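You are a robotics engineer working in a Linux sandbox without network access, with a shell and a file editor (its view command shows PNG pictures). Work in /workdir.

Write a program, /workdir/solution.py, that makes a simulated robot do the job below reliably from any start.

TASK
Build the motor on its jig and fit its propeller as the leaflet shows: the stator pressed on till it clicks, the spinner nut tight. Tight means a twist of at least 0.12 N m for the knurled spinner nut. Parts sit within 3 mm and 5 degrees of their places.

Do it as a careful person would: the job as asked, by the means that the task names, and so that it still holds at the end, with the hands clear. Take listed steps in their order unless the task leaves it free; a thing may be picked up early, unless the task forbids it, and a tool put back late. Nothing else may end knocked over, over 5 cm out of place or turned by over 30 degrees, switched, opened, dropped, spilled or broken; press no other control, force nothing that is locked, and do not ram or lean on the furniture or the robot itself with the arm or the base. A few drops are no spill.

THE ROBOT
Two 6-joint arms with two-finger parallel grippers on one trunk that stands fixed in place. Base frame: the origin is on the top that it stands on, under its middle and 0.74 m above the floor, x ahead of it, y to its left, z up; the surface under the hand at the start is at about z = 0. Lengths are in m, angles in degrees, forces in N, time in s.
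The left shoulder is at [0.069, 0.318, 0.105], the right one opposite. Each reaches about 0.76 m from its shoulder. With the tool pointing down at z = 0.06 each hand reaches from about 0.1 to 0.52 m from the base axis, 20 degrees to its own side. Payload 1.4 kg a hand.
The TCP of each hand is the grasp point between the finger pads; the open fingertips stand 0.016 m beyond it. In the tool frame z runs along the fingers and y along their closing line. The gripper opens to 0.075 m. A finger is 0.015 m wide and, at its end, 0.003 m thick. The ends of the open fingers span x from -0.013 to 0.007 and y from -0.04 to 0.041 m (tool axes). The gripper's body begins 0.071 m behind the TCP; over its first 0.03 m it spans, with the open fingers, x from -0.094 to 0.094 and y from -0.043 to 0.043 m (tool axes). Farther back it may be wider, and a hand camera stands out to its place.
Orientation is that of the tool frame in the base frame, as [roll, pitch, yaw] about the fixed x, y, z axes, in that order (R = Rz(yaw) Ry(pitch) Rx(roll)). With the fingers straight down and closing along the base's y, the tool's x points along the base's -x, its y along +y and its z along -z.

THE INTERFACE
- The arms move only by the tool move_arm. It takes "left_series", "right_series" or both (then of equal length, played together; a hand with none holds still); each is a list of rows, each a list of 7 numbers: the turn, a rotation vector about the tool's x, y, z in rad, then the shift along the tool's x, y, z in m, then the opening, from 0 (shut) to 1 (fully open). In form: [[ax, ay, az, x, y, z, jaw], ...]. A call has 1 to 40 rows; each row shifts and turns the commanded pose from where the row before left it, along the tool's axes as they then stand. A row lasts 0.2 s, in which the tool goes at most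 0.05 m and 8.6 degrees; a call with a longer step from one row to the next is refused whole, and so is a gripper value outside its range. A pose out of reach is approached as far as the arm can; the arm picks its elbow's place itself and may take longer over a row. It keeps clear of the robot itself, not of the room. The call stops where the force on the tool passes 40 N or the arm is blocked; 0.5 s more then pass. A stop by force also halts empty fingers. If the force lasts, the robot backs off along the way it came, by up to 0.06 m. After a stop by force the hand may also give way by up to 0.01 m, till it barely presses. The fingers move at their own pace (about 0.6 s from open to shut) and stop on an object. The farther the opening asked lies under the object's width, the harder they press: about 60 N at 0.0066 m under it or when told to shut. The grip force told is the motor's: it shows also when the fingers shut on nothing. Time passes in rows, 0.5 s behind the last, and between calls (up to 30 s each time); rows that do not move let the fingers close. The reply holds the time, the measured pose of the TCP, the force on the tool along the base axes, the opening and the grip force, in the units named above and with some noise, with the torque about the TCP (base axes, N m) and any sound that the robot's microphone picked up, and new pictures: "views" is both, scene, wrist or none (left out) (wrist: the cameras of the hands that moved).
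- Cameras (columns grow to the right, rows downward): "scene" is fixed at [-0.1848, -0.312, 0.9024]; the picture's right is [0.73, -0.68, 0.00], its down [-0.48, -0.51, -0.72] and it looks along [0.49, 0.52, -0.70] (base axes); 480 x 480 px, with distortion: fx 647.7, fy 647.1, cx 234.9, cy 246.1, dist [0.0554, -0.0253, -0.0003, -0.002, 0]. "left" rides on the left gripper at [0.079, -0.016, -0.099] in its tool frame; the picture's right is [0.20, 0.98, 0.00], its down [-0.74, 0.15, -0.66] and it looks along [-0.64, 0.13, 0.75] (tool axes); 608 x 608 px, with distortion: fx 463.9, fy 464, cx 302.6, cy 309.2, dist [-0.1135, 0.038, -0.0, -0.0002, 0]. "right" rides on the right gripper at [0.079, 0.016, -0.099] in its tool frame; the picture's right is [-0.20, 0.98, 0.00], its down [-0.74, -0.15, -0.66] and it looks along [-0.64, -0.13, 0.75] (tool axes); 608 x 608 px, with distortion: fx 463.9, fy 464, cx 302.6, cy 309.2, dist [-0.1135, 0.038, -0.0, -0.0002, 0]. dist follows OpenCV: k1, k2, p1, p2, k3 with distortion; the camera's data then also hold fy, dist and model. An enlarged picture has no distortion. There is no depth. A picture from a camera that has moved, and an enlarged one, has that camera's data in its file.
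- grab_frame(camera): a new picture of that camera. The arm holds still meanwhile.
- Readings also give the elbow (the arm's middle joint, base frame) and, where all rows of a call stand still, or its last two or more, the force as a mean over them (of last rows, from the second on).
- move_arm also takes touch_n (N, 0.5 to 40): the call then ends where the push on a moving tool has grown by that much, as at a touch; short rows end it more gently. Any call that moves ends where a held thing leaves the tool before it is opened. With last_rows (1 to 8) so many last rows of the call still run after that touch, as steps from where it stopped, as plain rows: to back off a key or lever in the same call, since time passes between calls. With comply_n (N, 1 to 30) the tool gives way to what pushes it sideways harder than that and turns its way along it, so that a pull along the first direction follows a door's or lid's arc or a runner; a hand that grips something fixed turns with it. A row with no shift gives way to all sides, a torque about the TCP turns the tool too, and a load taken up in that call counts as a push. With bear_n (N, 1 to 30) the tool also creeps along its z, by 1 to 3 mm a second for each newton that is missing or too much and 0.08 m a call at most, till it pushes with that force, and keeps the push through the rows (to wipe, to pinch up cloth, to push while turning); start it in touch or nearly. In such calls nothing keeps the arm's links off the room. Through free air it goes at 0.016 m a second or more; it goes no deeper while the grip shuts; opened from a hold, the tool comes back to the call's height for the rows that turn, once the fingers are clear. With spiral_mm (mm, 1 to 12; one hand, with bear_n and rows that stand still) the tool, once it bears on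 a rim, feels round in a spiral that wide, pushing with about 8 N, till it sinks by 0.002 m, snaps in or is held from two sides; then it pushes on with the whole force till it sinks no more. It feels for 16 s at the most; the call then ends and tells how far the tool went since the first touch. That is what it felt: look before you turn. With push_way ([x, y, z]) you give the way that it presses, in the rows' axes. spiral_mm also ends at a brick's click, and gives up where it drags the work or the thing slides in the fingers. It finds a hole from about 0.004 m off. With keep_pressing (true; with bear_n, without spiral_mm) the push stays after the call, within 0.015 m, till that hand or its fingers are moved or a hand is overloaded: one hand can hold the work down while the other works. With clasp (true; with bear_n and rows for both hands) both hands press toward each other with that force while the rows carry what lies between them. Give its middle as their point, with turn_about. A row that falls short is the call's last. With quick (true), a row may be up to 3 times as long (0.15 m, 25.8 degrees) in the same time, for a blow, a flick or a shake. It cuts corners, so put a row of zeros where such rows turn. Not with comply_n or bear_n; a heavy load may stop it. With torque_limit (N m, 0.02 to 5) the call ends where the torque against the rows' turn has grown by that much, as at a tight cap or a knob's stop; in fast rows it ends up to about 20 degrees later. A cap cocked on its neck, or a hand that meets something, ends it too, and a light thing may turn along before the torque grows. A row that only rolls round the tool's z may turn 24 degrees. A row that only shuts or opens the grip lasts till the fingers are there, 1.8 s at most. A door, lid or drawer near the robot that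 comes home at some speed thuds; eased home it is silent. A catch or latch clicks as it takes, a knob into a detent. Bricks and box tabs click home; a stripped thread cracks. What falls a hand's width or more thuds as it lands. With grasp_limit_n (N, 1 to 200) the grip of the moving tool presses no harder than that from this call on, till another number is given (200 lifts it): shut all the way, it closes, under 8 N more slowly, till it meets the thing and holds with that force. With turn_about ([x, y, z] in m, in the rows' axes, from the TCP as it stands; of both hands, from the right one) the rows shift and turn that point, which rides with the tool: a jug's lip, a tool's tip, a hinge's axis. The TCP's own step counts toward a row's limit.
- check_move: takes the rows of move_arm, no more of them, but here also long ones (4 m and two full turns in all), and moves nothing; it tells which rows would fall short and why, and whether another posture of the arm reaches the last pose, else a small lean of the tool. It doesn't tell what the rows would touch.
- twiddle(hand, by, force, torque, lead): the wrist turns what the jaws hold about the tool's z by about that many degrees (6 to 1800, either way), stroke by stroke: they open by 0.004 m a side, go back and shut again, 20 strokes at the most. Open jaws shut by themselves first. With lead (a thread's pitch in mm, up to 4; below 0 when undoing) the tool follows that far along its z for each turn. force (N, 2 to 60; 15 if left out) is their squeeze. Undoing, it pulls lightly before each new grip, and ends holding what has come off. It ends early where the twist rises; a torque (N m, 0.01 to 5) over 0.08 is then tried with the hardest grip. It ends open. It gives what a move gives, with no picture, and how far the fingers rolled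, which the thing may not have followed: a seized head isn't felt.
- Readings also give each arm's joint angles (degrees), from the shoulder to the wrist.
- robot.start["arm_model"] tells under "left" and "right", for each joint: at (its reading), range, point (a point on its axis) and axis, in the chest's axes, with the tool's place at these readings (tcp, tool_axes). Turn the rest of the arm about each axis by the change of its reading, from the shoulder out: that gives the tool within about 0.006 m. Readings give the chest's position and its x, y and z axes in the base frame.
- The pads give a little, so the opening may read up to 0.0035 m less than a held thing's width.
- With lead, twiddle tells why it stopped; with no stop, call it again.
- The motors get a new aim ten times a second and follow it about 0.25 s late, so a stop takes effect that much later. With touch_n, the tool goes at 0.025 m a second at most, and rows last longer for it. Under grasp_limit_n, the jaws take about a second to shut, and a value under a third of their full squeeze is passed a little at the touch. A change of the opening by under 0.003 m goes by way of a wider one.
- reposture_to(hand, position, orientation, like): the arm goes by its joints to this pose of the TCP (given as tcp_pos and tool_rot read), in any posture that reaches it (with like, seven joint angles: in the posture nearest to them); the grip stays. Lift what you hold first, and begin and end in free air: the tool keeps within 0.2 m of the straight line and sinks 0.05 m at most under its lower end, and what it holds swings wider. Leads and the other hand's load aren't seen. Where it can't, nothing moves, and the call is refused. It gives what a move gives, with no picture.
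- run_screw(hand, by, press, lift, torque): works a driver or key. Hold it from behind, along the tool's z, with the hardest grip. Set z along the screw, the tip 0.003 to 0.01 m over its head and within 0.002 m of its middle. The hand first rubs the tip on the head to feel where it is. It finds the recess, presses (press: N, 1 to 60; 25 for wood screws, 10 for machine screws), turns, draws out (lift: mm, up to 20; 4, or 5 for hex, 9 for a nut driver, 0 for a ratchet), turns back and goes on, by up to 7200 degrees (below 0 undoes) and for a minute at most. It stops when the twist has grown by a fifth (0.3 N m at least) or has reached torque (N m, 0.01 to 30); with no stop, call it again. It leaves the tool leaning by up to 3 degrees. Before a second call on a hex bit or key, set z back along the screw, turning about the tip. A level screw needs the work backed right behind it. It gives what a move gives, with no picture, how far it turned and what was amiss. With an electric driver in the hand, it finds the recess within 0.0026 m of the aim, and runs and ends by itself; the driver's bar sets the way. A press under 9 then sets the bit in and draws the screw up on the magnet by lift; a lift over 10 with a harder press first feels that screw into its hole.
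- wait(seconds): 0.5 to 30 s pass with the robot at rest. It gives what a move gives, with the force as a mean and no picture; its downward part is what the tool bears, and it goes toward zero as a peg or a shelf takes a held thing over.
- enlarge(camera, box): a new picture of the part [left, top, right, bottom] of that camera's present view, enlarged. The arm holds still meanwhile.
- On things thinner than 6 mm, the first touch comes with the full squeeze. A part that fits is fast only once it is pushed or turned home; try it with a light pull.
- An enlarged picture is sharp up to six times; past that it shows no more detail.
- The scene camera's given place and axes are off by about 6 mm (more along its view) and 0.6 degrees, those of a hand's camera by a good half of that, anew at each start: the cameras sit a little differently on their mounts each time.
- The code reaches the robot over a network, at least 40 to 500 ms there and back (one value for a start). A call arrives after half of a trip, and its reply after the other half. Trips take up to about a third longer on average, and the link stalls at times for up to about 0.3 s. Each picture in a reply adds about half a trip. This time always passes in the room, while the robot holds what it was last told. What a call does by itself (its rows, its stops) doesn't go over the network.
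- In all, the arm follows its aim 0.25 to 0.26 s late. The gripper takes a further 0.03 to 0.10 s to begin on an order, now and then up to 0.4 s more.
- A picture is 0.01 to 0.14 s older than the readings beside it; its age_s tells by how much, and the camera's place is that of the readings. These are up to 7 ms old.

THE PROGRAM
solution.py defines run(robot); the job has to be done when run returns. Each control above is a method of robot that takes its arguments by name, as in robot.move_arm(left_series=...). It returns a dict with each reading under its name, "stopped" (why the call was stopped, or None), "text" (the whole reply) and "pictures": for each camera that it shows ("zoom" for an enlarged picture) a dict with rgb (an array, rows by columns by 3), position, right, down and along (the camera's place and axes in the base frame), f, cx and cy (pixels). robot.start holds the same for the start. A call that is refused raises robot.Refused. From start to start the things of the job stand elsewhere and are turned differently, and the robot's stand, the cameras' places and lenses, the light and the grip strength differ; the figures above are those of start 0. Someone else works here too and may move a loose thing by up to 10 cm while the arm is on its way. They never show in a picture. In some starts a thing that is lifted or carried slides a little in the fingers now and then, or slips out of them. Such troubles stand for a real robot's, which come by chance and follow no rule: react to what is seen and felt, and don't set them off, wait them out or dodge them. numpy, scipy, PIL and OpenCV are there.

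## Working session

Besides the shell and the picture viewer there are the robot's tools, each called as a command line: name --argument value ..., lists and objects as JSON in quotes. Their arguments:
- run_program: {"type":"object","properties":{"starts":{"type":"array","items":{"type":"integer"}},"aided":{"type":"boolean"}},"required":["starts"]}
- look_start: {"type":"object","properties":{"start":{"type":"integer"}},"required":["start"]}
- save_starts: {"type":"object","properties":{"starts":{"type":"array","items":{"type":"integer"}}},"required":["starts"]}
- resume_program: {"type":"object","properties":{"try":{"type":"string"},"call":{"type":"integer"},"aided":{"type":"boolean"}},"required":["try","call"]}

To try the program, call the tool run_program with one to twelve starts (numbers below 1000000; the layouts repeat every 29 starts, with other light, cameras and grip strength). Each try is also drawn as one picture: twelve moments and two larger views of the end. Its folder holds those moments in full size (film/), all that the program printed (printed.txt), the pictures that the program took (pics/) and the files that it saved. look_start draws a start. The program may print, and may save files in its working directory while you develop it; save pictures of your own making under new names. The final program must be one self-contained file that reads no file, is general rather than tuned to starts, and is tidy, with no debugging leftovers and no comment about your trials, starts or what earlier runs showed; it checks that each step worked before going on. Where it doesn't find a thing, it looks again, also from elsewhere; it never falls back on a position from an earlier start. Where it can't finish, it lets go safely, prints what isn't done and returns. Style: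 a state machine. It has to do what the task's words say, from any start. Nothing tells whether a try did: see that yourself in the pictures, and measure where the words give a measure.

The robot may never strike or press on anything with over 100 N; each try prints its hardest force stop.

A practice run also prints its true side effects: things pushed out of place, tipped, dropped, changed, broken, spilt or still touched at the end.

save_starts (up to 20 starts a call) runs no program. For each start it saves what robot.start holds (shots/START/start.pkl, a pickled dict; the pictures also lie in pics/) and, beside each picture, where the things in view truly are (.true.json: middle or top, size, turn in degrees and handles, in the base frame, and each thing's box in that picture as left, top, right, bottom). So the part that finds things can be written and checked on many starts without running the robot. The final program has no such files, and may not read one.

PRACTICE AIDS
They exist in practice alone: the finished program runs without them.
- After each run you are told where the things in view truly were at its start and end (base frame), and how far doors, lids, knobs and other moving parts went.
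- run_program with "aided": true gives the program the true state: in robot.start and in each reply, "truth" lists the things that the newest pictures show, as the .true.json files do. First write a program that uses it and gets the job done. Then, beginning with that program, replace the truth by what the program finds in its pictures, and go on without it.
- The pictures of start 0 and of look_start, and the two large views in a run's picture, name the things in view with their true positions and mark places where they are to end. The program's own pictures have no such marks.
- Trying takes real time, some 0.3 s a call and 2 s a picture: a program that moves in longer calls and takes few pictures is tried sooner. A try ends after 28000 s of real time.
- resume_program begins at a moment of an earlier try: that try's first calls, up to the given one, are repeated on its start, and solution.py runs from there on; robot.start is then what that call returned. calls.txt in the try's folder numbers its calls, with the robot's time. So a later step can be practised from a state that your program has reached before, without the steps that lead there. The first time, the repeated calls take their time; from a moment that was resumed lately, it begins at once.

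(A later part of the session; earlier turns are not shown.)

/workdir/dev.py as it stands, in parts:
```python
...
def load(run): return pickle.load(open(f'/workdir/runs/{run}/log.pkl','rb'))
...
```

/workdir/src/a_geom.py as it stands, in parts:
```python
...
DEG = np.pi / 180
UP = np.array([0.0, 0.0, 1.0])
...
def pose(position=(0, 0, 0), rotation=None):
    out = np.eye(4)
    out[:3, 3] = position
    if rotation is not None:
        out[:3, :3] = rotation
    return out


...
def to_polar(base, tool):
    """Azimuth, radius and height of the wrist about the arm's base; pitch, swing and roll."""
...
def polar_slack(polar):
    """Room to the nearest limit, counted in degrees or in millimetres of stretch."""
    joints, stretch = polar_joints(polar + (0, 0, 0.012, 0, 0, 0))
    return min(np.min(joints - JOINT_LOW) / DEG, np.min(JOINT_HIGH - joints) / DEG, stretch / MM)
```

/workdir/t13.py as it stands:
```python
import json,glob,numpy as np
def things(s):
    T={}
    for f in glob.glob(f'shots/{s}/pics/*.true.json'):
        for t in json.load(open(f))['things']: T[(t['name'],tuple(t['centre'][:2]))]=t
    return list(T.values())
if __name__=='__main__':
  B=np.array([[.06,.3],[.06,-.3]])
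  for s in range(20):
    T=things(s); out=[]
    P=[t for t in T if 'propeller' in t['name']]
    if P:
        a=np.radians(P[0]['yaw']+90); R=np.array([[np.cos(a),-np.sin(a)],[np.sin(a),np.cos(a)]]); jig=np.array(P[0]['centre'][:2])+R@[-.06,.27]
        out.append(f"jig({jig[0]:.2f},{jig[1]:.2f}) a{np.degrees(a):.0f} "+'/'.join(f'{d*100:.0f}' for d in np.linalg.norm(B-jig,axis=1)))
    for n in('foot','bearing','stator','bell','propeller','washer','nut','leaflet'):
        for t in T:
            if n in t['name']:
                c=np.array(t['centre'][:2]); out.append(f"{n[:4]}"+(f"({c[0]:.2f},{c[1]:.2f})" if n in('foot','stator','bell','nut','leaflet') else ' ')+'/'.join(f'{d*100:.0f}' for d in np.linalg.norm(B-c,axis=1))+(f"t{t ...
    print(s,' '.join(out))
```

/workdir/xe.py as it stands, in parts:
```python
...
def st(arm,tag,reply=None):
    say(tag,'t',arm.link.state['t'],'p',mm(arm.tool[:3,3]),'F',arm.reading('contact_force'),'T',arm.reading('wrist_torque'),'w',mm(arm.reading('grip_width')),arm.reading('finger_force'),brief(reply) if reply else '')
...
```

View /workdir/v/a.png

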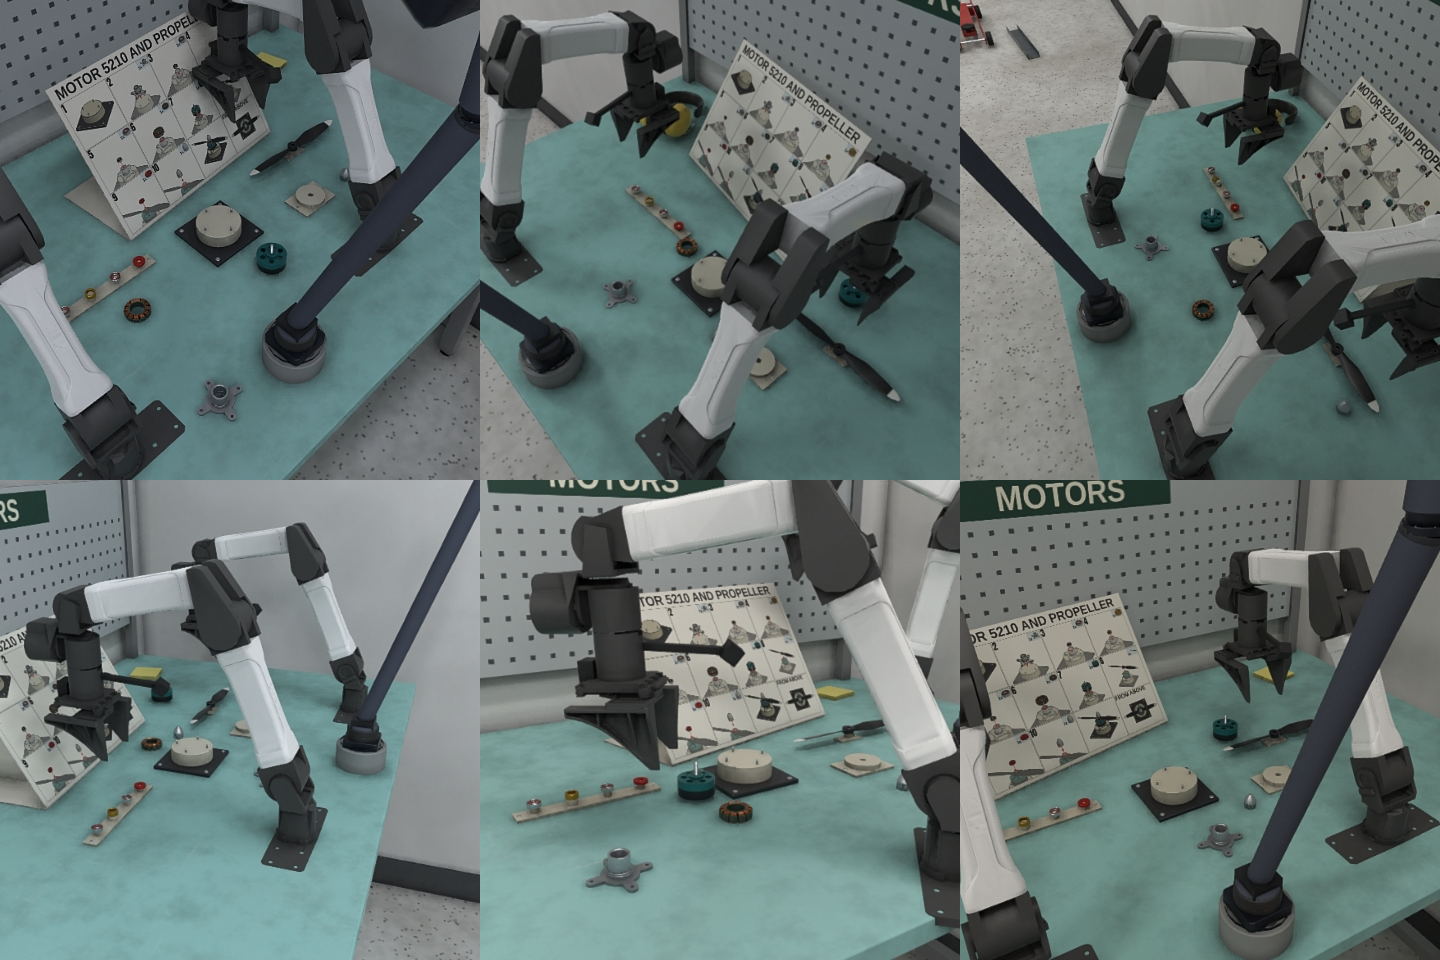

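```bash
cd /workdir; for r in 017_start0 017_start58 018_start0 018_start29 018_start58 019_start0 019_start29 019_start58 019_start87; do echo $r $(stat -c %y runs/$r/s001.pkl | cut -c12-19) $(stat -c %y runs/$r/out.txt | cut -c12-19) $(tail -1 runs/$r/calls.txt) $(grep -c -E "enlarge|grab" runs/$r/calls.txt); done; du -sh runs; df -h /workdir | tail -1; cat > t14.py <<'EOF'
from dev import *
base=np.array([.06,.3,.105])
for d in (.33,.36,.40,.44,.5,.55,.6,.66,.68):
    out=[]
    for dev in (0,20,40):
      ok=[]
      for phi in range(10,70,5):
        a=dev*DEG; way=np.array([np.cos(a),np.sin(a),0]); z=way*np.cos(phi*DEG)-UP*np.sin(phi*DEG); best=-99
        for sgn in(1,-1):
            x=sgn*np.cross(UP,way); R=np.stack([x,np.cross(z,x),z],1)
            tip=np.array([.06+d,.3,.056])-way*.027
            s=min(polar_slack(to_polar(base,pose(tip-z*(.016+b),R))) for b in(0,.025)); best=max(best,s)
        if best>3: ok.append(phi)
      out.append(f'dev{dev}: {ok[:1]}..{ok[-1:]}')
    print(d,out)
EOF
python3 t14.py
```

```text
017_start0 04:46:25 05:04:35 510 550.4 s move_arm 242
017_start58 04:46:27 05:10:55 502 635.3 s move_arm 232
018_start0 05:14:55 05:43:09 640 767.4 s enlarge 259
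018_start29 05:14:56 05:45:51 636 779.9 s enlarge 253
018_start58 05:14:56 05:50:34 779 1049.5 s enlarge 343
019_start0 05:55:55 06:10:16 362 540.0 s move_arm 123
019_start29 05:55:54 06:07:41 306 345.6 s move_arm 158
019_start58 05:55:55 06:08:34 305 388.9 s move_arm 162
019_start87 05:55:55 06:08:10 312 473.5 s move_arm 103
4.2G	runs
/dev/vda        252G  5.6G   76G   7% /
0.33 ['dev0: [55]..[65]', 'dev20: [45]..[65]', 'dev40: [15]..[65]']
0.36 ['dev0: [50]..[65]', 'dev20: [40]..[65]', 'dev40: [10]..[65]']
0.4 ['dev0: [45]..[65]', 'dev20: [30]..[65]', 'dev40: [10]..[65]']
0.44 ['dev0: [35]..[65]', 'dev20: [25]..[65]', 'dev40: [10]..[65]']
0.5 ['dev0: [25]..[65]', 'dev20: [10]..[65]', 'dev40: [10]..[65]']
0.55 ['dev0: [10]..[65]', 'dev20: [10]..[65]', 'dev40: [10]..[65]']
0.6 ['dev0: [10]..[65]', 'dev20: [10]..[65]', 'dev40: [10]..[50]']
0.66 ['dev0: [10]..[55]', 'dev20: [10]..[55]', 'dev40: [10]..[30]']
0.68 ['dev0: [10]..[50]', 'dev20: [10]..[55]', 'dev40: [10]..[25]']
```

```bash
cd /workdir && rm -rf runs/00[4-9]*/pics runs/01[0-9]*/pics runs/01[0-35]*/s*.pkl; du -sh runs; cat > t15.py <<'EOF'
from t13 import *
import pickle
for s in range(20):
    T=things(s); st=pickle.load(open(f'shots/{s}/start.pkl','rb')); P=[t for t in T if 'propeller' in t['name']][0]
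    a=np.radians(P['yaw']+90); R=np.array([[np.cos(a),-np.sin(a)],[np.sin(a),np.cos(a)]]); jig=np.array(P['centre'][:2])+R@[-.06,.27]
    out=[]
    for t in T:
        if any(n in t['name'] for n in('bearing','spacer','washer')):
            d=R.T@(np.array(t['centre'][:2])-jig)-[.04,.157]; k=round(d[1]/.052); d[1]-=k*.052
            if np.hypot(*d)>.003 or t['tilt']: out.append(f"{t['name'].split()[-1]}{k} {np.round(d*1e3)} z{t['centre'][2]} t{t['tilt']}")
    L=[t for t in T if 'leaflet' in t['name']]
    print(s,np.round(st['left_tcp_pos'],2),np.round(st['right_tcp_pos'],2),L and (L[0]['yaw'],L[0]['size']),out)
EOF
python3 t15.py
```

```text
2.8G	runs
0 [0.19 0.63 0.11] [ 0.4  -0.3   0.12] [] []
1 [0.4  0.3  0.11] [ 0.4  -0.3   0.12] (-84.0, [0.42, 0.193, 0.265]) []
2 [0.39 0.3  0.12] [ 0.4  -0.3   0.12] (-101.0, [0.42, 0.193, 0.265]) []
3 [0.19 0.63 0.11] [ 0.4  -0.3   0.12] [] ['bearing3 [  2. -17.] z0.008 t0']
4 [0.4  0.3  0.11] [ 0.4  -0.3   0.12] (-90.0, [0.42, 0.193, 0.265]) ['bearing3 [ -1. -12.] z0.013 t38', 'bearing0 [ 2. 26.] z0.008 t0']
5 [0.4  0.3  0.12] [ 0.4  -0.3   0.12] (-96.0, [0.42, 0.193, 0.265]) ['spacer2 [-2. 15.] z0.013 t35']
6 [0.4  0.3  0.12] [ 0.4  -0.3   0.12] (-101.0, [0.42, 0.193, 0.265]) []
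7 [0.39 0.3  0.12] [ 0.4  -0.3   0.12] (-88.0, [0.42, 0.193, 0.265]) []
8 [0.4  0.3  0.12] [ 0.4  -0.3   0.12] (-81.0, [0.42, 0.193, 0.265]) ['bearing1 [-3. 16.] z0.008 t0']
9 [0.16 0.54 0.15] [ 0.4  -0.3   0.12] (-77.0, [0.42, 0.193, 0.265]) []
10 [0.4  0.3  0.12] [ 0.4  -0.3   0.12] (-81.0, [0.42, 0.193, 0.265]) ['spacer2 [ -1. -16.] z0.014 t35']
11 [0.4  0.3  0.12] [ 0.4  -0.3   0.12] (-101.0, [0.42, 0.193, 0.265]) ['spacer2 [-2. 17.] z0.009 t0']
12 [0.4  0.3  0.11] [ 0.4  -0.3   0.12] (-87.0, [0.42, 0.193, 0.265]) []
13 [0.4  0.3  0.12] [ 0.31 -0.3   0.29] (-122.0, [0.42, 0.193, 0.265]) []
14 [0.4  0.3  0.12] [ 0.4  -0.3   0.12] (-90.0, [0.42, 0.193, 0.265]) ['bearing3 [  2. -13.] z0.012 t34']
15 [0.19 0.63 0.11] [ 0.4  -0.3   0.12] (-88.0, [0.42, 0.193, 0.265]) []
16 [0.4  0.3  0.11] [ 0.4  -0.3   0.12] (-76.0, [0.42, 0.193, 0.265]) []
17 [0.4  0.3  0.12] [ 0.4  -0.3   0.12] (-98.0, [0.42, 0.193, 0.265]) ['washer0 [ 3. 14.] z0.012 t30']
18 [0.19 0.63 0.11] [ 0.4  -0.3   0.12] [] ['bearing1 [-4. 17.] z0.008 t0']
19 [0.19 0.63 0.11] [ 0.4  -0.3   0.12] [] ['washer0 [ 4. 15.] z0.012 t27']
```

```bash
cd /workdir && ls && wc -l src/*.py xd.py xe.py e14.py e15.py && cat mk.sh && cat src/a_geom.py
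```

```text
__pycache__
dev.py
e1.py
e10.py
e11.py
e12.py
e13.py
e14.py
e15.py
e2.py
e3.py
e4.py
e5.py
e6.py
e7.py
e8.py
e9.py
kin_test.py
mk.sh
mont.py
pics
runs
shots
solution.py
src
start0
t1.py
t10.py
t11.py
t12.py
t13.py
t14.py
t15.py
t2.py
t3.py
t4.py
t5.py
t6.py
t7.py
t8.py
t9.py
v
xd.py
xe.py
xl.py
xlib.py
  119 src/a_geom.py
  345 src/b_vision.py
  117 src/c_shapes.py
  134 src/d_arm.py
   18 xd.py
  151 xe.py
   74 e14.py
   68 e15.py
 1026 total
#!/bin/bash
cd /workdir; cat src/[a-d]_*.py xd.py xe.py $1 > solution.py; python3 -m py_compile solution.py
import cv2
import numpy as np
from scipy.spatial import ConvexHull
from scipy.spatial.transform import Rotation

MM = 1e-3
DEG = np.pi / 180
UP = np.array([0.0, 0.0, 1.0])


# ---------------------------------------------------------------- rigid poses

def pose(position=(0, 0, 0), rotation=None):
    out = np.eye(4)
    out[:3, 3] = position
    if rotation is not None:
        out[:3, :3] = rotation
    return out


def spin(vector):
    return cv2.Rodrigues(np.asarray(vector, float))[0]


def spin_vector(rotation):
    return Rotation.from_matrix(rotation).as_rotvec()


def upright(x, y, z, yaw=0.0):
    return pose((x, y, z), spin(UP * yaw))


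def inverse(frame):
    return pose(-frame[:3, :3].T @ frame[:3, 3], frame[:3, :3].T)


def carry(frame, points):
    return np.asarray(points, float) @ frame[:3, :3].T + frame[:3, 3]


def shifted(frame, offset):
    return pose(frame[:3, 3] + offset, frame[:3, :3])


def unit(vector):
    return vector / (np.linalg.norm(vector, axis=-1, keepdims=True) + 1e-12)


def turn_between(a, b):
    axis = np.cross(a, b)
    return spin(unit(axis) * np.arctan2(np.linalg.norm(axis), np.dot(a, b)))


def wrap(angle, period=2 * np.pi):
    return (angle + period / 2) % period - period / 2


def heading(frame):
    return np.arctan2(frame[1, 0], frame[0, 0])


def fingers_down(yaw, lean=0.0):
    """Tool axes with the camera facing along yaw and the fingers leaning that way."""
    return spin(UP * yaw) @ spin((0, -lean, 0)) @ np.diag([-1.0, 1.0, -1.0])


# ---------------------------------------------------------------- kinematics

UPPER_ARM, FOREARM, FOREARM_BEND = 0.264, 0.25224, 13.76 * DEG
SHOULDER_OUT, WRIST_LINK, HAND_LENGTH, FINGER_OFFSET = 0.02, 0.074, 0.1663, 0.044
JOINT_LOW = np.array([-148, -88, 2, -88, -88, -118]) * DEG
JOINT_HIGH = np.array([148, 118, 150, 88, 88, 118]) * DEG


def to_polar(base, tool):
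    """Azimuth, radius and height of the wrist about the arm's base; pitch, swing and roll."""
    x, z = tool[:3, 0], tool[:3, 2]
    wrist = tool[:3, 3] - FINGER_OFFSET * x - HAND_LENGTH * z - base
    azimuth = np.arctan2(wrist[1], wrist[0])
    out = np.array([np.cos(azimuth), np.sin(azimuth), 0.0])
    swing = np.arcsin(np.clip(z[1] * out[0] - z[0] * out[1], -1, 1))
    pitch = np.arctan2(z @ out, z[2]) % (2 * np.pi)
    rest = np.cos(pitch) * out - np.sin(pitch) * UP
    roll = np.arctan2(np.linalg.det([z, rest, x]), x @ rest)
    return np.array([azimuth, np.hypot(wrist[0], wrist[1]), wrist[2], pitch, swing, roll])


def from_polar(base, polar):
    azimuth, radius, height, pitch, swing, roll = polar
    axes = spin(UP * azimuth) @ spin((0, pitch, 0)) @ spin((-swing, 0, 0)) @ spin(UP * roll)
    wrist = base + (radius * np.cos(azimuth), radius * np.sin(azimuth), height)
    return pose(wrist + FINGER_OFFSET * axes[:, 0] + HAND_LENGTH * axes[:, 2], axes)


def polar_joints(polar):
    """Joint angles of a polar pose, and how much farther the arm could stretch."""
    azimuth, radius, height, pitch, swing, roll = polar
    out = radius - SHOULDER_OUT - WRIST_LINK * np.sin(pitch)
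    up = height - WRIST_LINK * np.cos(pitch)
    span = np.hypot(out, up)
    bend = np.arccos(np.clip((span ** 2 - UPPER_ARM ** 2 - FOREARM ** 2) / (2 * UPPER_ARM * FOREARM), -1, 1))
    shoulder = np.arctan2(out, up) - np.arctan2(FOREARM * np.sin(bend), UPPER_ARM + FOREARM * np.cos(bend))
    elbow = bend + FOREARM_BEND
    return np.array([azimuth, shoulder, elbow, pitch - shoulder - elbow, swing, roll]), UPPER_ARM + FOREARM - span


def joints_polar(joints):
    azimuth, shoulder, elbow, wrist, swing, roll = joints
    forearm, pitch = shoulder + elbow - FOREARM_BEND, shoulder + elbow + wrist
    radius = SHOULDER_OUT + UPPER_ARM * np.sin(shoulder) + FOREARM * np.sin(forearm) + WRIST_LINK * np.sin(pitch)
    height = UPPER_ARM * np.cos(shoulder) + FOREARM * np.cos(forearm) + WRIST_LINK * np.cos(pitch)
    return np.array([azimuth, radius, height, pitch, swing, roll])


def polar_slack(polar):
    """Room to the nearest limit, counted in degrees or in millimetres of stretch."""
    joints, stretch = polar_joints(polar + (0, 0, 0.012, 0, 0, 0))
    return min(np.min(joints - JOINT_LOW) / DEG, np.min(JOINT_HIGH - joints) / DEG, stretch / MM)
```

```bash
cd /workdir && cat src/b_vision.py
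```

```text
# ---------------------------------------------------------------- pictures

CHANNELS = np.float32([[0.0, 0.0, 0.0], [1 / 3, 1 / 3, 1 / 3], [1.0, -1.0, 0.0], [0.5, 0.5, -1.0]])
ANY, LIGHT, WARM, YELLOW = 0, 1, 2, 3
BOTH, NEAR, FAR = 0, 1, -1
BINS = 16


class View:
    """A picture with its lens, placed by frame in whatever frame the caller works in."""

    def __init__(self, picture, frame=None):
        self.rgb = np.asarray(picture['rgb'])
        self.size = self.rgb.shape[0]
        self.focal = np.array([picture['f'], picture.get('fy', picture['f'])], float)
        self.centre = np.array([picture['cx'], picture['cy']], float) - 0.5
        self.dist = np.asarray(picture.get('dist', np.zeros(5)), float)
        if frame is None:
            axes = np.stack([picture['right'], picture['down'], picture['along']], axis=1)
            frame = pose(picture['position'], Rotation.from_matrix(axes).as_matrix())
        self.frame = frame
        self.smooth = cv2.GaussianBlur(self.rgb.astype(np.float32), (0, 0), 0.9)
        self.maps = {}

    @property
    def eye(self):
        return self.frame[:3, 3]

    def project(self, points):
        local = (points - self.eye) @ self.frame[:3, :3]
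        flat = np.clip(local[..., :2] / np.maximum(local[..., 2:], 1e-3), -3, 3)
        if self.dist.any():
            k1, k2, p1, p2 = self.dist[:4]
            x, y = flat[..., :1], flat[..., 1:]
            r2 = np.minimum(x * x + y * y, 1.2)
            flat = flat * (1 + r2 * (k1 + k2 * r2) + 2 * p1 * y + 2 * p2 * x) + r2 * np.array([p2, p1])
        return flat * self.focal + self.centre

    def rays(self, pixels):
        flat = (np.asarray(pixels, float) - self.centre) / self.focal
        flat = cv2.undistortPoints(flat.reshape(-1, 1, 2), np.eye(3), self.dist).reshape(flat.shape)
        return np.concatenate([flat, np.ones(flat.shape[:-1] + (1,))], -1) @ self.frame[:3, :3].T

    def on_plane(self, pixels, height):
        rays = self.rays(pixels)
        return self.eye + rays * ((height - self.eye[2]) / np.minimum(rays[..., 2:], -1e-3))

    def scale(self, point):
        """Pixels per metre at that point."""
        return self.focal[0] / max((point - self.eye) @ self.frame[:3, 2], 0.02)

    def shows(self, pixels, margin=2):
        return np.all((pixels >= margin) & (pixels <= self.size - 1 - margin), axis=-1)

    def colours(self, pixels):
        grid = np.float32(pixels).reshape(-1, pixels.shape[-2], 2)
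        out = cv2.remap(self.smooth, grid, None, cv2.INTER_LINEAR, borderMode=cv2.BORDER_REPLICATE)
        return out.reshape(pixels.shape[:-1] + (3,))

    def edge_maps(self, shrink):
        """For each channel and direction, how clearly an edge runs through each pixel."""
        if shrink not in self.maps:
            size = self.size // shrink
            small = cv2.resize(self.smooth[:size * shrink, :size * shrink], (size, size), interpolation=cv2.INTER_AREA)
            level = cv2.blur(small.mean(2), (5, 5)) + 25
            gx, gy = (cv2.Sobel(small, cv2.CV_32F, *way, scale=0.25) / level[..., None] for way in ((1, 0), (0, 1)))
            maps = np.zeros((len(CHANNELS), BINS, size, size), np.uint8)
            for k in range(BINS // 2):
                c, s = np.cos(2 * np.pi * k / BINS), np.sin(2 * np.pi * k / BINS)
                across, along = np.float32(c) * gx + np.float32(s) * gy, np.float32(c) * gy - np.float32(s) * gx
                for channel in range(len(CHANNELS)):
                    step, slant = response(across, channel), np.abs(response(along, channel))
                    for index, signed in ((k, step), (k + BINS // 2, step if channel == ANY else -step)):
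                        clear = np.maximum(signed - 1.5 * slant, 0)
                        maps[channel, index] = 255 * clear / (clear + 0.05)
            self.maps[shrink] = maps
        return self.maps[shrink]


def response(change, channel):
    if channel == ANY:
        return np.sqrt(np.einsum('...i,...i->...', change, change) / 2)
    return change @ CHANNELS[channel]


# ---------------------------------------------------------------- shapes

class Barrel:
    """An upright solid or hollow cylinder that hides what lies behind it."""

    def __init__(self, outer, bottom, top, inner=0.0, at=(0.0, 0.0)):
        self.outer, self.bottom, self.top, self.inner = outer * MM, bottom * MM, top * MM, inner * MM
        self.at = np.array([*at, 0.0]) * MM

    def hides(self, points, eye):
        start, way = points - self.at, eye - points
        rise = np.where(np.abs(way[:, 2]) < 1e-9, 1e-9, way[:, 2])
        cuts = np.sort([(self.bottom - start[:, 2]) / rise, (self.top - start[:, 2]) / rise], axis=0)
        first, last = np.maximum(cuts[0], 0), np.minimum(cuts[1], 1)
        start, way = start[:, :2], way[:, :2]
        nearest = np.clip(-(start * way).sum(1) / ((way * way).sum(1) + 1e-12), first, last)
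        radii = [np.linalg.norm(start + way * t[:, None], axis=1) for t in (nearest, first, last)]
        return (last > first) & (radii[0] < self.outer) & (np.maximum(radii[1], radii[2]) > self.inner)


class Hull:
    """A convex solid that hides what lies behind it."""

    def __init__(self, corners):
        self.planes = np.unique(np.round(ConvexHull(np.asarray(corners, float) * MM).equations, 7), axis=0)

    def hides(self, points, eye):
        height = points @ self.planes[:, :3].T + self.planes[:, 3]
        rate = (eye - points) @ self.planes[:, :3].T
        cut = -height / np.where(np.abs(rate) < 1e-12, 1e-12, rate)
        return np.where(rate < 0, cut, 0).max(1).clip(0) < np.where(rate >= 0, cut, 1).min(1).clip(None, 1)


class Raised:
    """The solids of a shape, raised by some millimetres."""

    def __init__(self, shape, lift):
        self.shape, self.lift = shape, UP * lift * MM

    def hides(self, points, eye):
        return self.shape.hides(points - self.lift, eye - self.lift)


def block(xs, ys, zs):
    return Hull([(x, y, z) for x in xs for y in ys for z in zs])


class Shape:
    """The edges, solids and coloured faces of a thing. It is built in millimetres.

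    An edge's channel names what is stronger on its inner side; below zero, on its outer side.
    An edge marked NEAR or FAR counts only where its outer side faces toward or away from the eye.
    """

    def __init__(self, pitch, symmetry=0.0):
        self.pitch, self.symmetry = pitch, symmetry
        self.edges, self.flanks, self.solids, self.faces = [], [], [], []

    def edge(self, points, tangents, outward, channel, weight, side=BOTH):
        rows = np.broadcast_arrays(points * MM, tangents, outward, np.array([[channel, weight, side]]))
        self.edges.append(np.concatenate(rows, axis=1))
        return self

    def circle(self, radius, height, channel=ANY, at=(0.0, 0.0), arc=(0, 360), weight=1.0, side=BOTH):
        span = (arc[1] - arc[0]) * DEG
        count = int(max(radius * span / self.pitch, 2 * span))
        angle = arc[0] * DEG + span * (np.arange(count) + 0.5) / count
        outward = np.stack([np.cos(angle), np.sin(angle), 0 * angle], axis=1)
        return self.edge(outward * radius + (*at, height), np.cross(UP, outward), outward, channel, weight, side)

    def line(self, start, end, channel=ANY, outward=None, weight=1.0, side=BOTH):
        start, end = np.array(start, float), np.array(end, float)
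        count = int(max(np.linalg.norm(end - start) / self.pitch, 2))
        points = start + (end - start) * ((np.arange(count) + 0.5) / count)[:, None]
        tangent = unit(end - start)
        outward = np.cross(tangent, UP) if outward is None else outward
        return self.edge(points, tangent, outward, channel, weight, side)

    def outline(self, corners, height, channel=ANY, weight=1.0, side=BOTH):
        for start, end in zip(corners, [*corners[1:], corners[0]]):
            self.line((*start, height), (*end, height), channel, weight=weight, side=side)
        return self

    def flank(self, low, high, channel=ANY, at=(0.0, 0.0), weight=1.0):
        """The two sides of a cone or cylinder between two (radius, height) pairs."""
        self.flanks.append((np.array([low, high]) * MM, np.array([*at, 0.0]) * MM, channel, weight))
        return self

    def solid(self, *solids):
        self.solids += solids
        return self

    def face(self, paint, radius, height, count=16, at=(0.0, 0.0), phase=0.0):
        angle = phase * DEG + np.arange(count) * 2 * np.pi / count
        ring = np.stack([np.cos(angle), np.sin(angle), 0 * angle], axis=1)
        self.faces.append((paint, (ring * radius + (*at, height)) * MM))
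        return self

    def include(self, other, lift):
        """Take over the edges and solids of another shape, raised by lift."""
        self.edges += [rows + np.eye(12)[2] * lift * MM for rows in other.edges]
        self.flanks += [(ends + (0, lift * MM), *rest) for ends, *rest in other.flanks]
        return self.solid(Raised(other, lift))

    @property
    def radius(self):
        return max(np.hypot(rows[:, 0], rows[:, 1]).max() for rows in self.edges)

    def hides(self, points, eye):
        hidden = np.zeros(len(points), bool)
        for solid in self.solids:
            hidden |= solid.hides(points, eye)
        return hidden

    def edges_from(self, eye):
        """Rows of point, tangent, outward way, channel and weight, with the flanks as seen from eye."""
        rows = list(self.edges)
        for ((r0, z0), (r1, z1)), at, channel, weight in self.flanks:
            offset = eye - at
            apart = (r0 + (r1 - r0) * (offset[2] - z0) / (z1 - z0)) / max(np.hypot(offset[0], offset[1]), 1e-6)
            if abs(apart) < 0.95:
                count = int(max((z1 - z0) / MM / self.pitch, 2))
                along = ((np.arange(count) + 0.5) / count)[:, None]
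                for angle in np.arctan2(offset[1], offset[0]) + np.arccos(apart) * np.array([-1, 1]):
                    outward = np.array([np.cos(angle), np.sin(angle), 0.0])
                    start, end = at + outward * r0 + UP * z0, at + outward * r1 + UP * z1
                    parts = start + (end - start) * along, unit(end - start), outward, np.array([channel, weight, BOTH])
                    rows.append(np.concatenate(np.broadcast_arrays(*parts), axis=1))
        rows = np.concatenate(rows)
        return rows[rows[:, 11] * (unit(eye - rows[:, :3]) * rows[:, 6:9]).sum(1) >= 0]


def hidden_by(screens, points, eye):
    """Which points are out of sight behind the (shape, frame) pairs."""
    hidden = np.zeros(len(points), bool)
    for shape, frame in screens:
        back = inverse(frame)
        hidden |= shape.hides(carry(back, points), carry(back, eye))
    return hidden


class Trace:
    """The edge points of a shape that a view should show, and how they lie in the picture."""

    def __init__(self, view, shape, frame, screens=(), margin=3):
        rows = shape.edges_from(carry(inverse(frame), view.eye))
        points = carry(frame, rows[:, :3])
        pixels = view.project(points)
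        lifted = points + 0.4 * MM * unit(view.eye - points)
        facing = ~hidden_by([(shape, frame)], lifted, view.eye)
        keep = facing & view.shows(pixels, margin) & ~hidden_by(screens, lifted, view.eye)
        self.share = rows[keep, 10].sum() / max(rows[facing, 10].sum(), 1e-6)
        rows, self.points, self.pixels = rows[keep], points[keep], pixels[keep]
        self.local, self.channel, self.weight = rows[:, :3], rows[:, 9].astype(int), rows[:, 10]
        self.along = unit(view.project(self.points + 1e-5 * rows[:, 3:6] @ frame[:3, :3].T) - self.pixels)
        outward = view.project(self.points + 1e-5 * rows[:, 6:9] @ frame[:3, :3].T) - self.pixels
        normal = self.along[:, ::-1] * (1, -1)
        flip = ((normal * outward).sum(1) > 0) == (self.channel >= 0)
        self.normal = np.where(flip[:, None], -normal, normal)
        self.channel = np.abs(self.channel)

    def search(self, view, reach):
        """Offset in pixels along each normal to the likeliest edge within reach, and its clearness."""
        stride = max(1.0, reach / 10)
        steps = np.arange(-np.ceil(reach / stride) - 2, np.ceil(reach / stride) + 3) * stride
        line = self.pixels[:, None] + self.normal[:, None] * steps[None, :, None]
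        profile = sum(view.colours(line + side * self.along[:, None]) for side in (-1.5, 0, 1.5)) / 3
        change = (profile[:, 2:] - profile[:, :-2]) / (profile.mean((1, 2)) + 25)[:, None, None]
        strength = np.zeros(change.shape[:2])
        for channel in np.unique(self.channel):
            strength[self.channel == channel] = response(change[self.channel == channel], channel)
        before, middle, after = strength[:, :-2], strength[:, 1:-1], strength[:, 2:]
        peak = (middle >= before) & (middle > after) & (middle > 0.012)
        offsets = steps[2:-2] + stride * 0.5 * (after - before) / np.maximum(2 * middle - before - after, 1e-6)
        clear = np.where(peak, middle / (np.abs(middle) + 0.05), 0)
        best = (clear * np.exp(-0.5 * (np.clip(offsets / reach, -9, 9) / 0.7) ** 2)).argmax(1)
        rows = np.arange(len(best))
        return np.where(peak[rows, best], offsets[rows, best], 0), clear[rows, best]


def scan(view, shape, frames, offsets, screens=(), grain=1.0 * MM, count=1):
    """Try each frame at each offset against the picture's edges; gives the best few that lie apart."""
    shrink = int(np.clip(round(grain * view.scale(frames[0][:3, 3])), 1, 16))
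    maps, table = view.edge_maps(shrink), np.zeros((len(frames), len(offsets)))
    for row, frame in zip(table, frames):
        trace = Trace(view, shape, frame, screens, margin=-20)
        if len(trace.points) < 12:
            continue
        pick = np.unique(np.linspace(0, len(trace.points) - 1, 140).astype(int))
        way = np.round(np.arctan2(trace.normal[pick, 1], trace.normal[pick, 0]) * BINS / (2 * np.pi)).astype(int) % BINS
        pixels = view.project(np.float32(trace.points[pick][None] + offsets[:, None]))
        cells = np.clip(((pixels + 0.5) / shrink).astype(int), 0, maps.shape[-1] - 1)
        found = maps[trace.channel[pick], way, cells[..., 1], cells[..., 0]] * view.shows(pixels)
        row[:] = found @ trace.weight[pick] / (255 * trace.weight[pick].sum())
    best, spots = [], view.project(frames[0][:3, 3] + offsets)
    for _ in range(count):
        row, column = np.unravel_index(table.argmax(), table.shape)
        best.append(shifted(frames[row], offsets[column]))
        table[row, np.linalg.norm(spots - spots[column], axis=1) < 1.6 * shrink] = 0
    return best


def lattice(reach, step, heights=(0.0,)):
    ticks = np.arange(-np.ceil(reach / step), np.ceil(reach / step) + 1) * step
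    return np.array([(x, y, z) for x in ticks for y in ticks for z in heights if np.hypot(x, y) <= reach + step])


def nudged(frame, step):
    return pose(frame[:3, 3] + step[:3], spin(step[3:]) @ frame[:3, :3])


def fit(views, shape, frame, slack, screens=(), reach=1.5 * MM, prior=None):
    """Move frame till the shape's edges lie on the pictures' edges.

    slack is how far it is expected to differ from prior: three shifts and three turns.
    Gives the frame, how well its visible edges were found (0 to 1), and the share that is visible.
    """
    prior = frame if prior is None else prior
    stiffness = 1 / np.asarray(slack, float) ** 2
    support = share = 0.0
    for shrink in (1.0, 1.0, 0.7, 0.5, 0.35, 0.25, 0.2):
        rows = []
        for view in views:
            trace = Trace(view, shape, frame, screens)
            if len(trace.points) >= 8:
                span = max(reach * shrink * view.scale(frame[:3, 3]), 2.5)
                offsets, clear = trace.search(view, span)
                rows.append((view, trace, trace.pixels + trace.normal * offsets[:, None], clear, span))
        if not rows:
            return frame, 0.0, 0.0
        for _ in range(3):
            drift = np.concatenate([frame[:3, 3] - prior[:3, 3], spin_vector(frame[:3, :3] @ prior[:3, :3].T)])
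            normal, pull, found = np.diag(stiffness), -stiffness * drift, []
            for view, trace, targets, clear, span in rows:
                points = carry(frame, trace.local)
                pixels = view.project(points)
                miss = ((targets - pixels) * trace.normal).sum(1)
                slope = ((view.project(points + 1e-5 * np.eye(3)[:, None]) - pixels) * trace.normal).sum(2).T / 1e-5
                slope = np.concatenate([slope, np.cross(points - frame[:3, 3], slope)], axis=1)
                weight = trace.weight * clear / (1 + (miss / (0.3 * span)) ** 2) ** 2
                weight = weight * min(1.0, 60 / len(miss)) / (0.25 * span) ** 2
                normal, pull = normal + (slope.T * weight) @ slope, pull + (slope.T * weight) @ miss
                close = np.exp(-0.5 * (miss / max(0.15 * MM * view.scale(frame[:3, 3]), 0.8)) ** 2)
                found.append(np.average(close * np.minimum(2 * clear, 1), weights=trace.weight))
            frame = nudged(frame, np.linalg.solve(normal, pull))
        support, share = float(np.mean(found)), max(row[1].share for row in rows)
    return frame, support, share



def locate(view, shape, guesses, spread, slack, screens=()):
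    """Search for the shape within spread of the guessed frames, then fit it."""
    origin = guesses[0][:3, 3]
    grain = float(np.clip(shape.radius / 25, spread / 16, max(spread / 16, 1.5 * MM)))
    rung = grain * np.linalg.norm(view.eye - origin) / shape.radius
    depths = np.outer(np.arange(-round(slack[2] / rung), round(slack[2] / rung) + 1) * rung, unit(view.eye - origin))
    offsets = (lattice(spread, grain)[None] + depths[:, None]).reshape(-1, 3)
    starts = scan(view, shape, guesses, offsets, screens, grain, count=3)
    return max((fit([view], shape, start, slack, screens, 1.5 * grain) for start in starts), key=lambda found: found[1])
```

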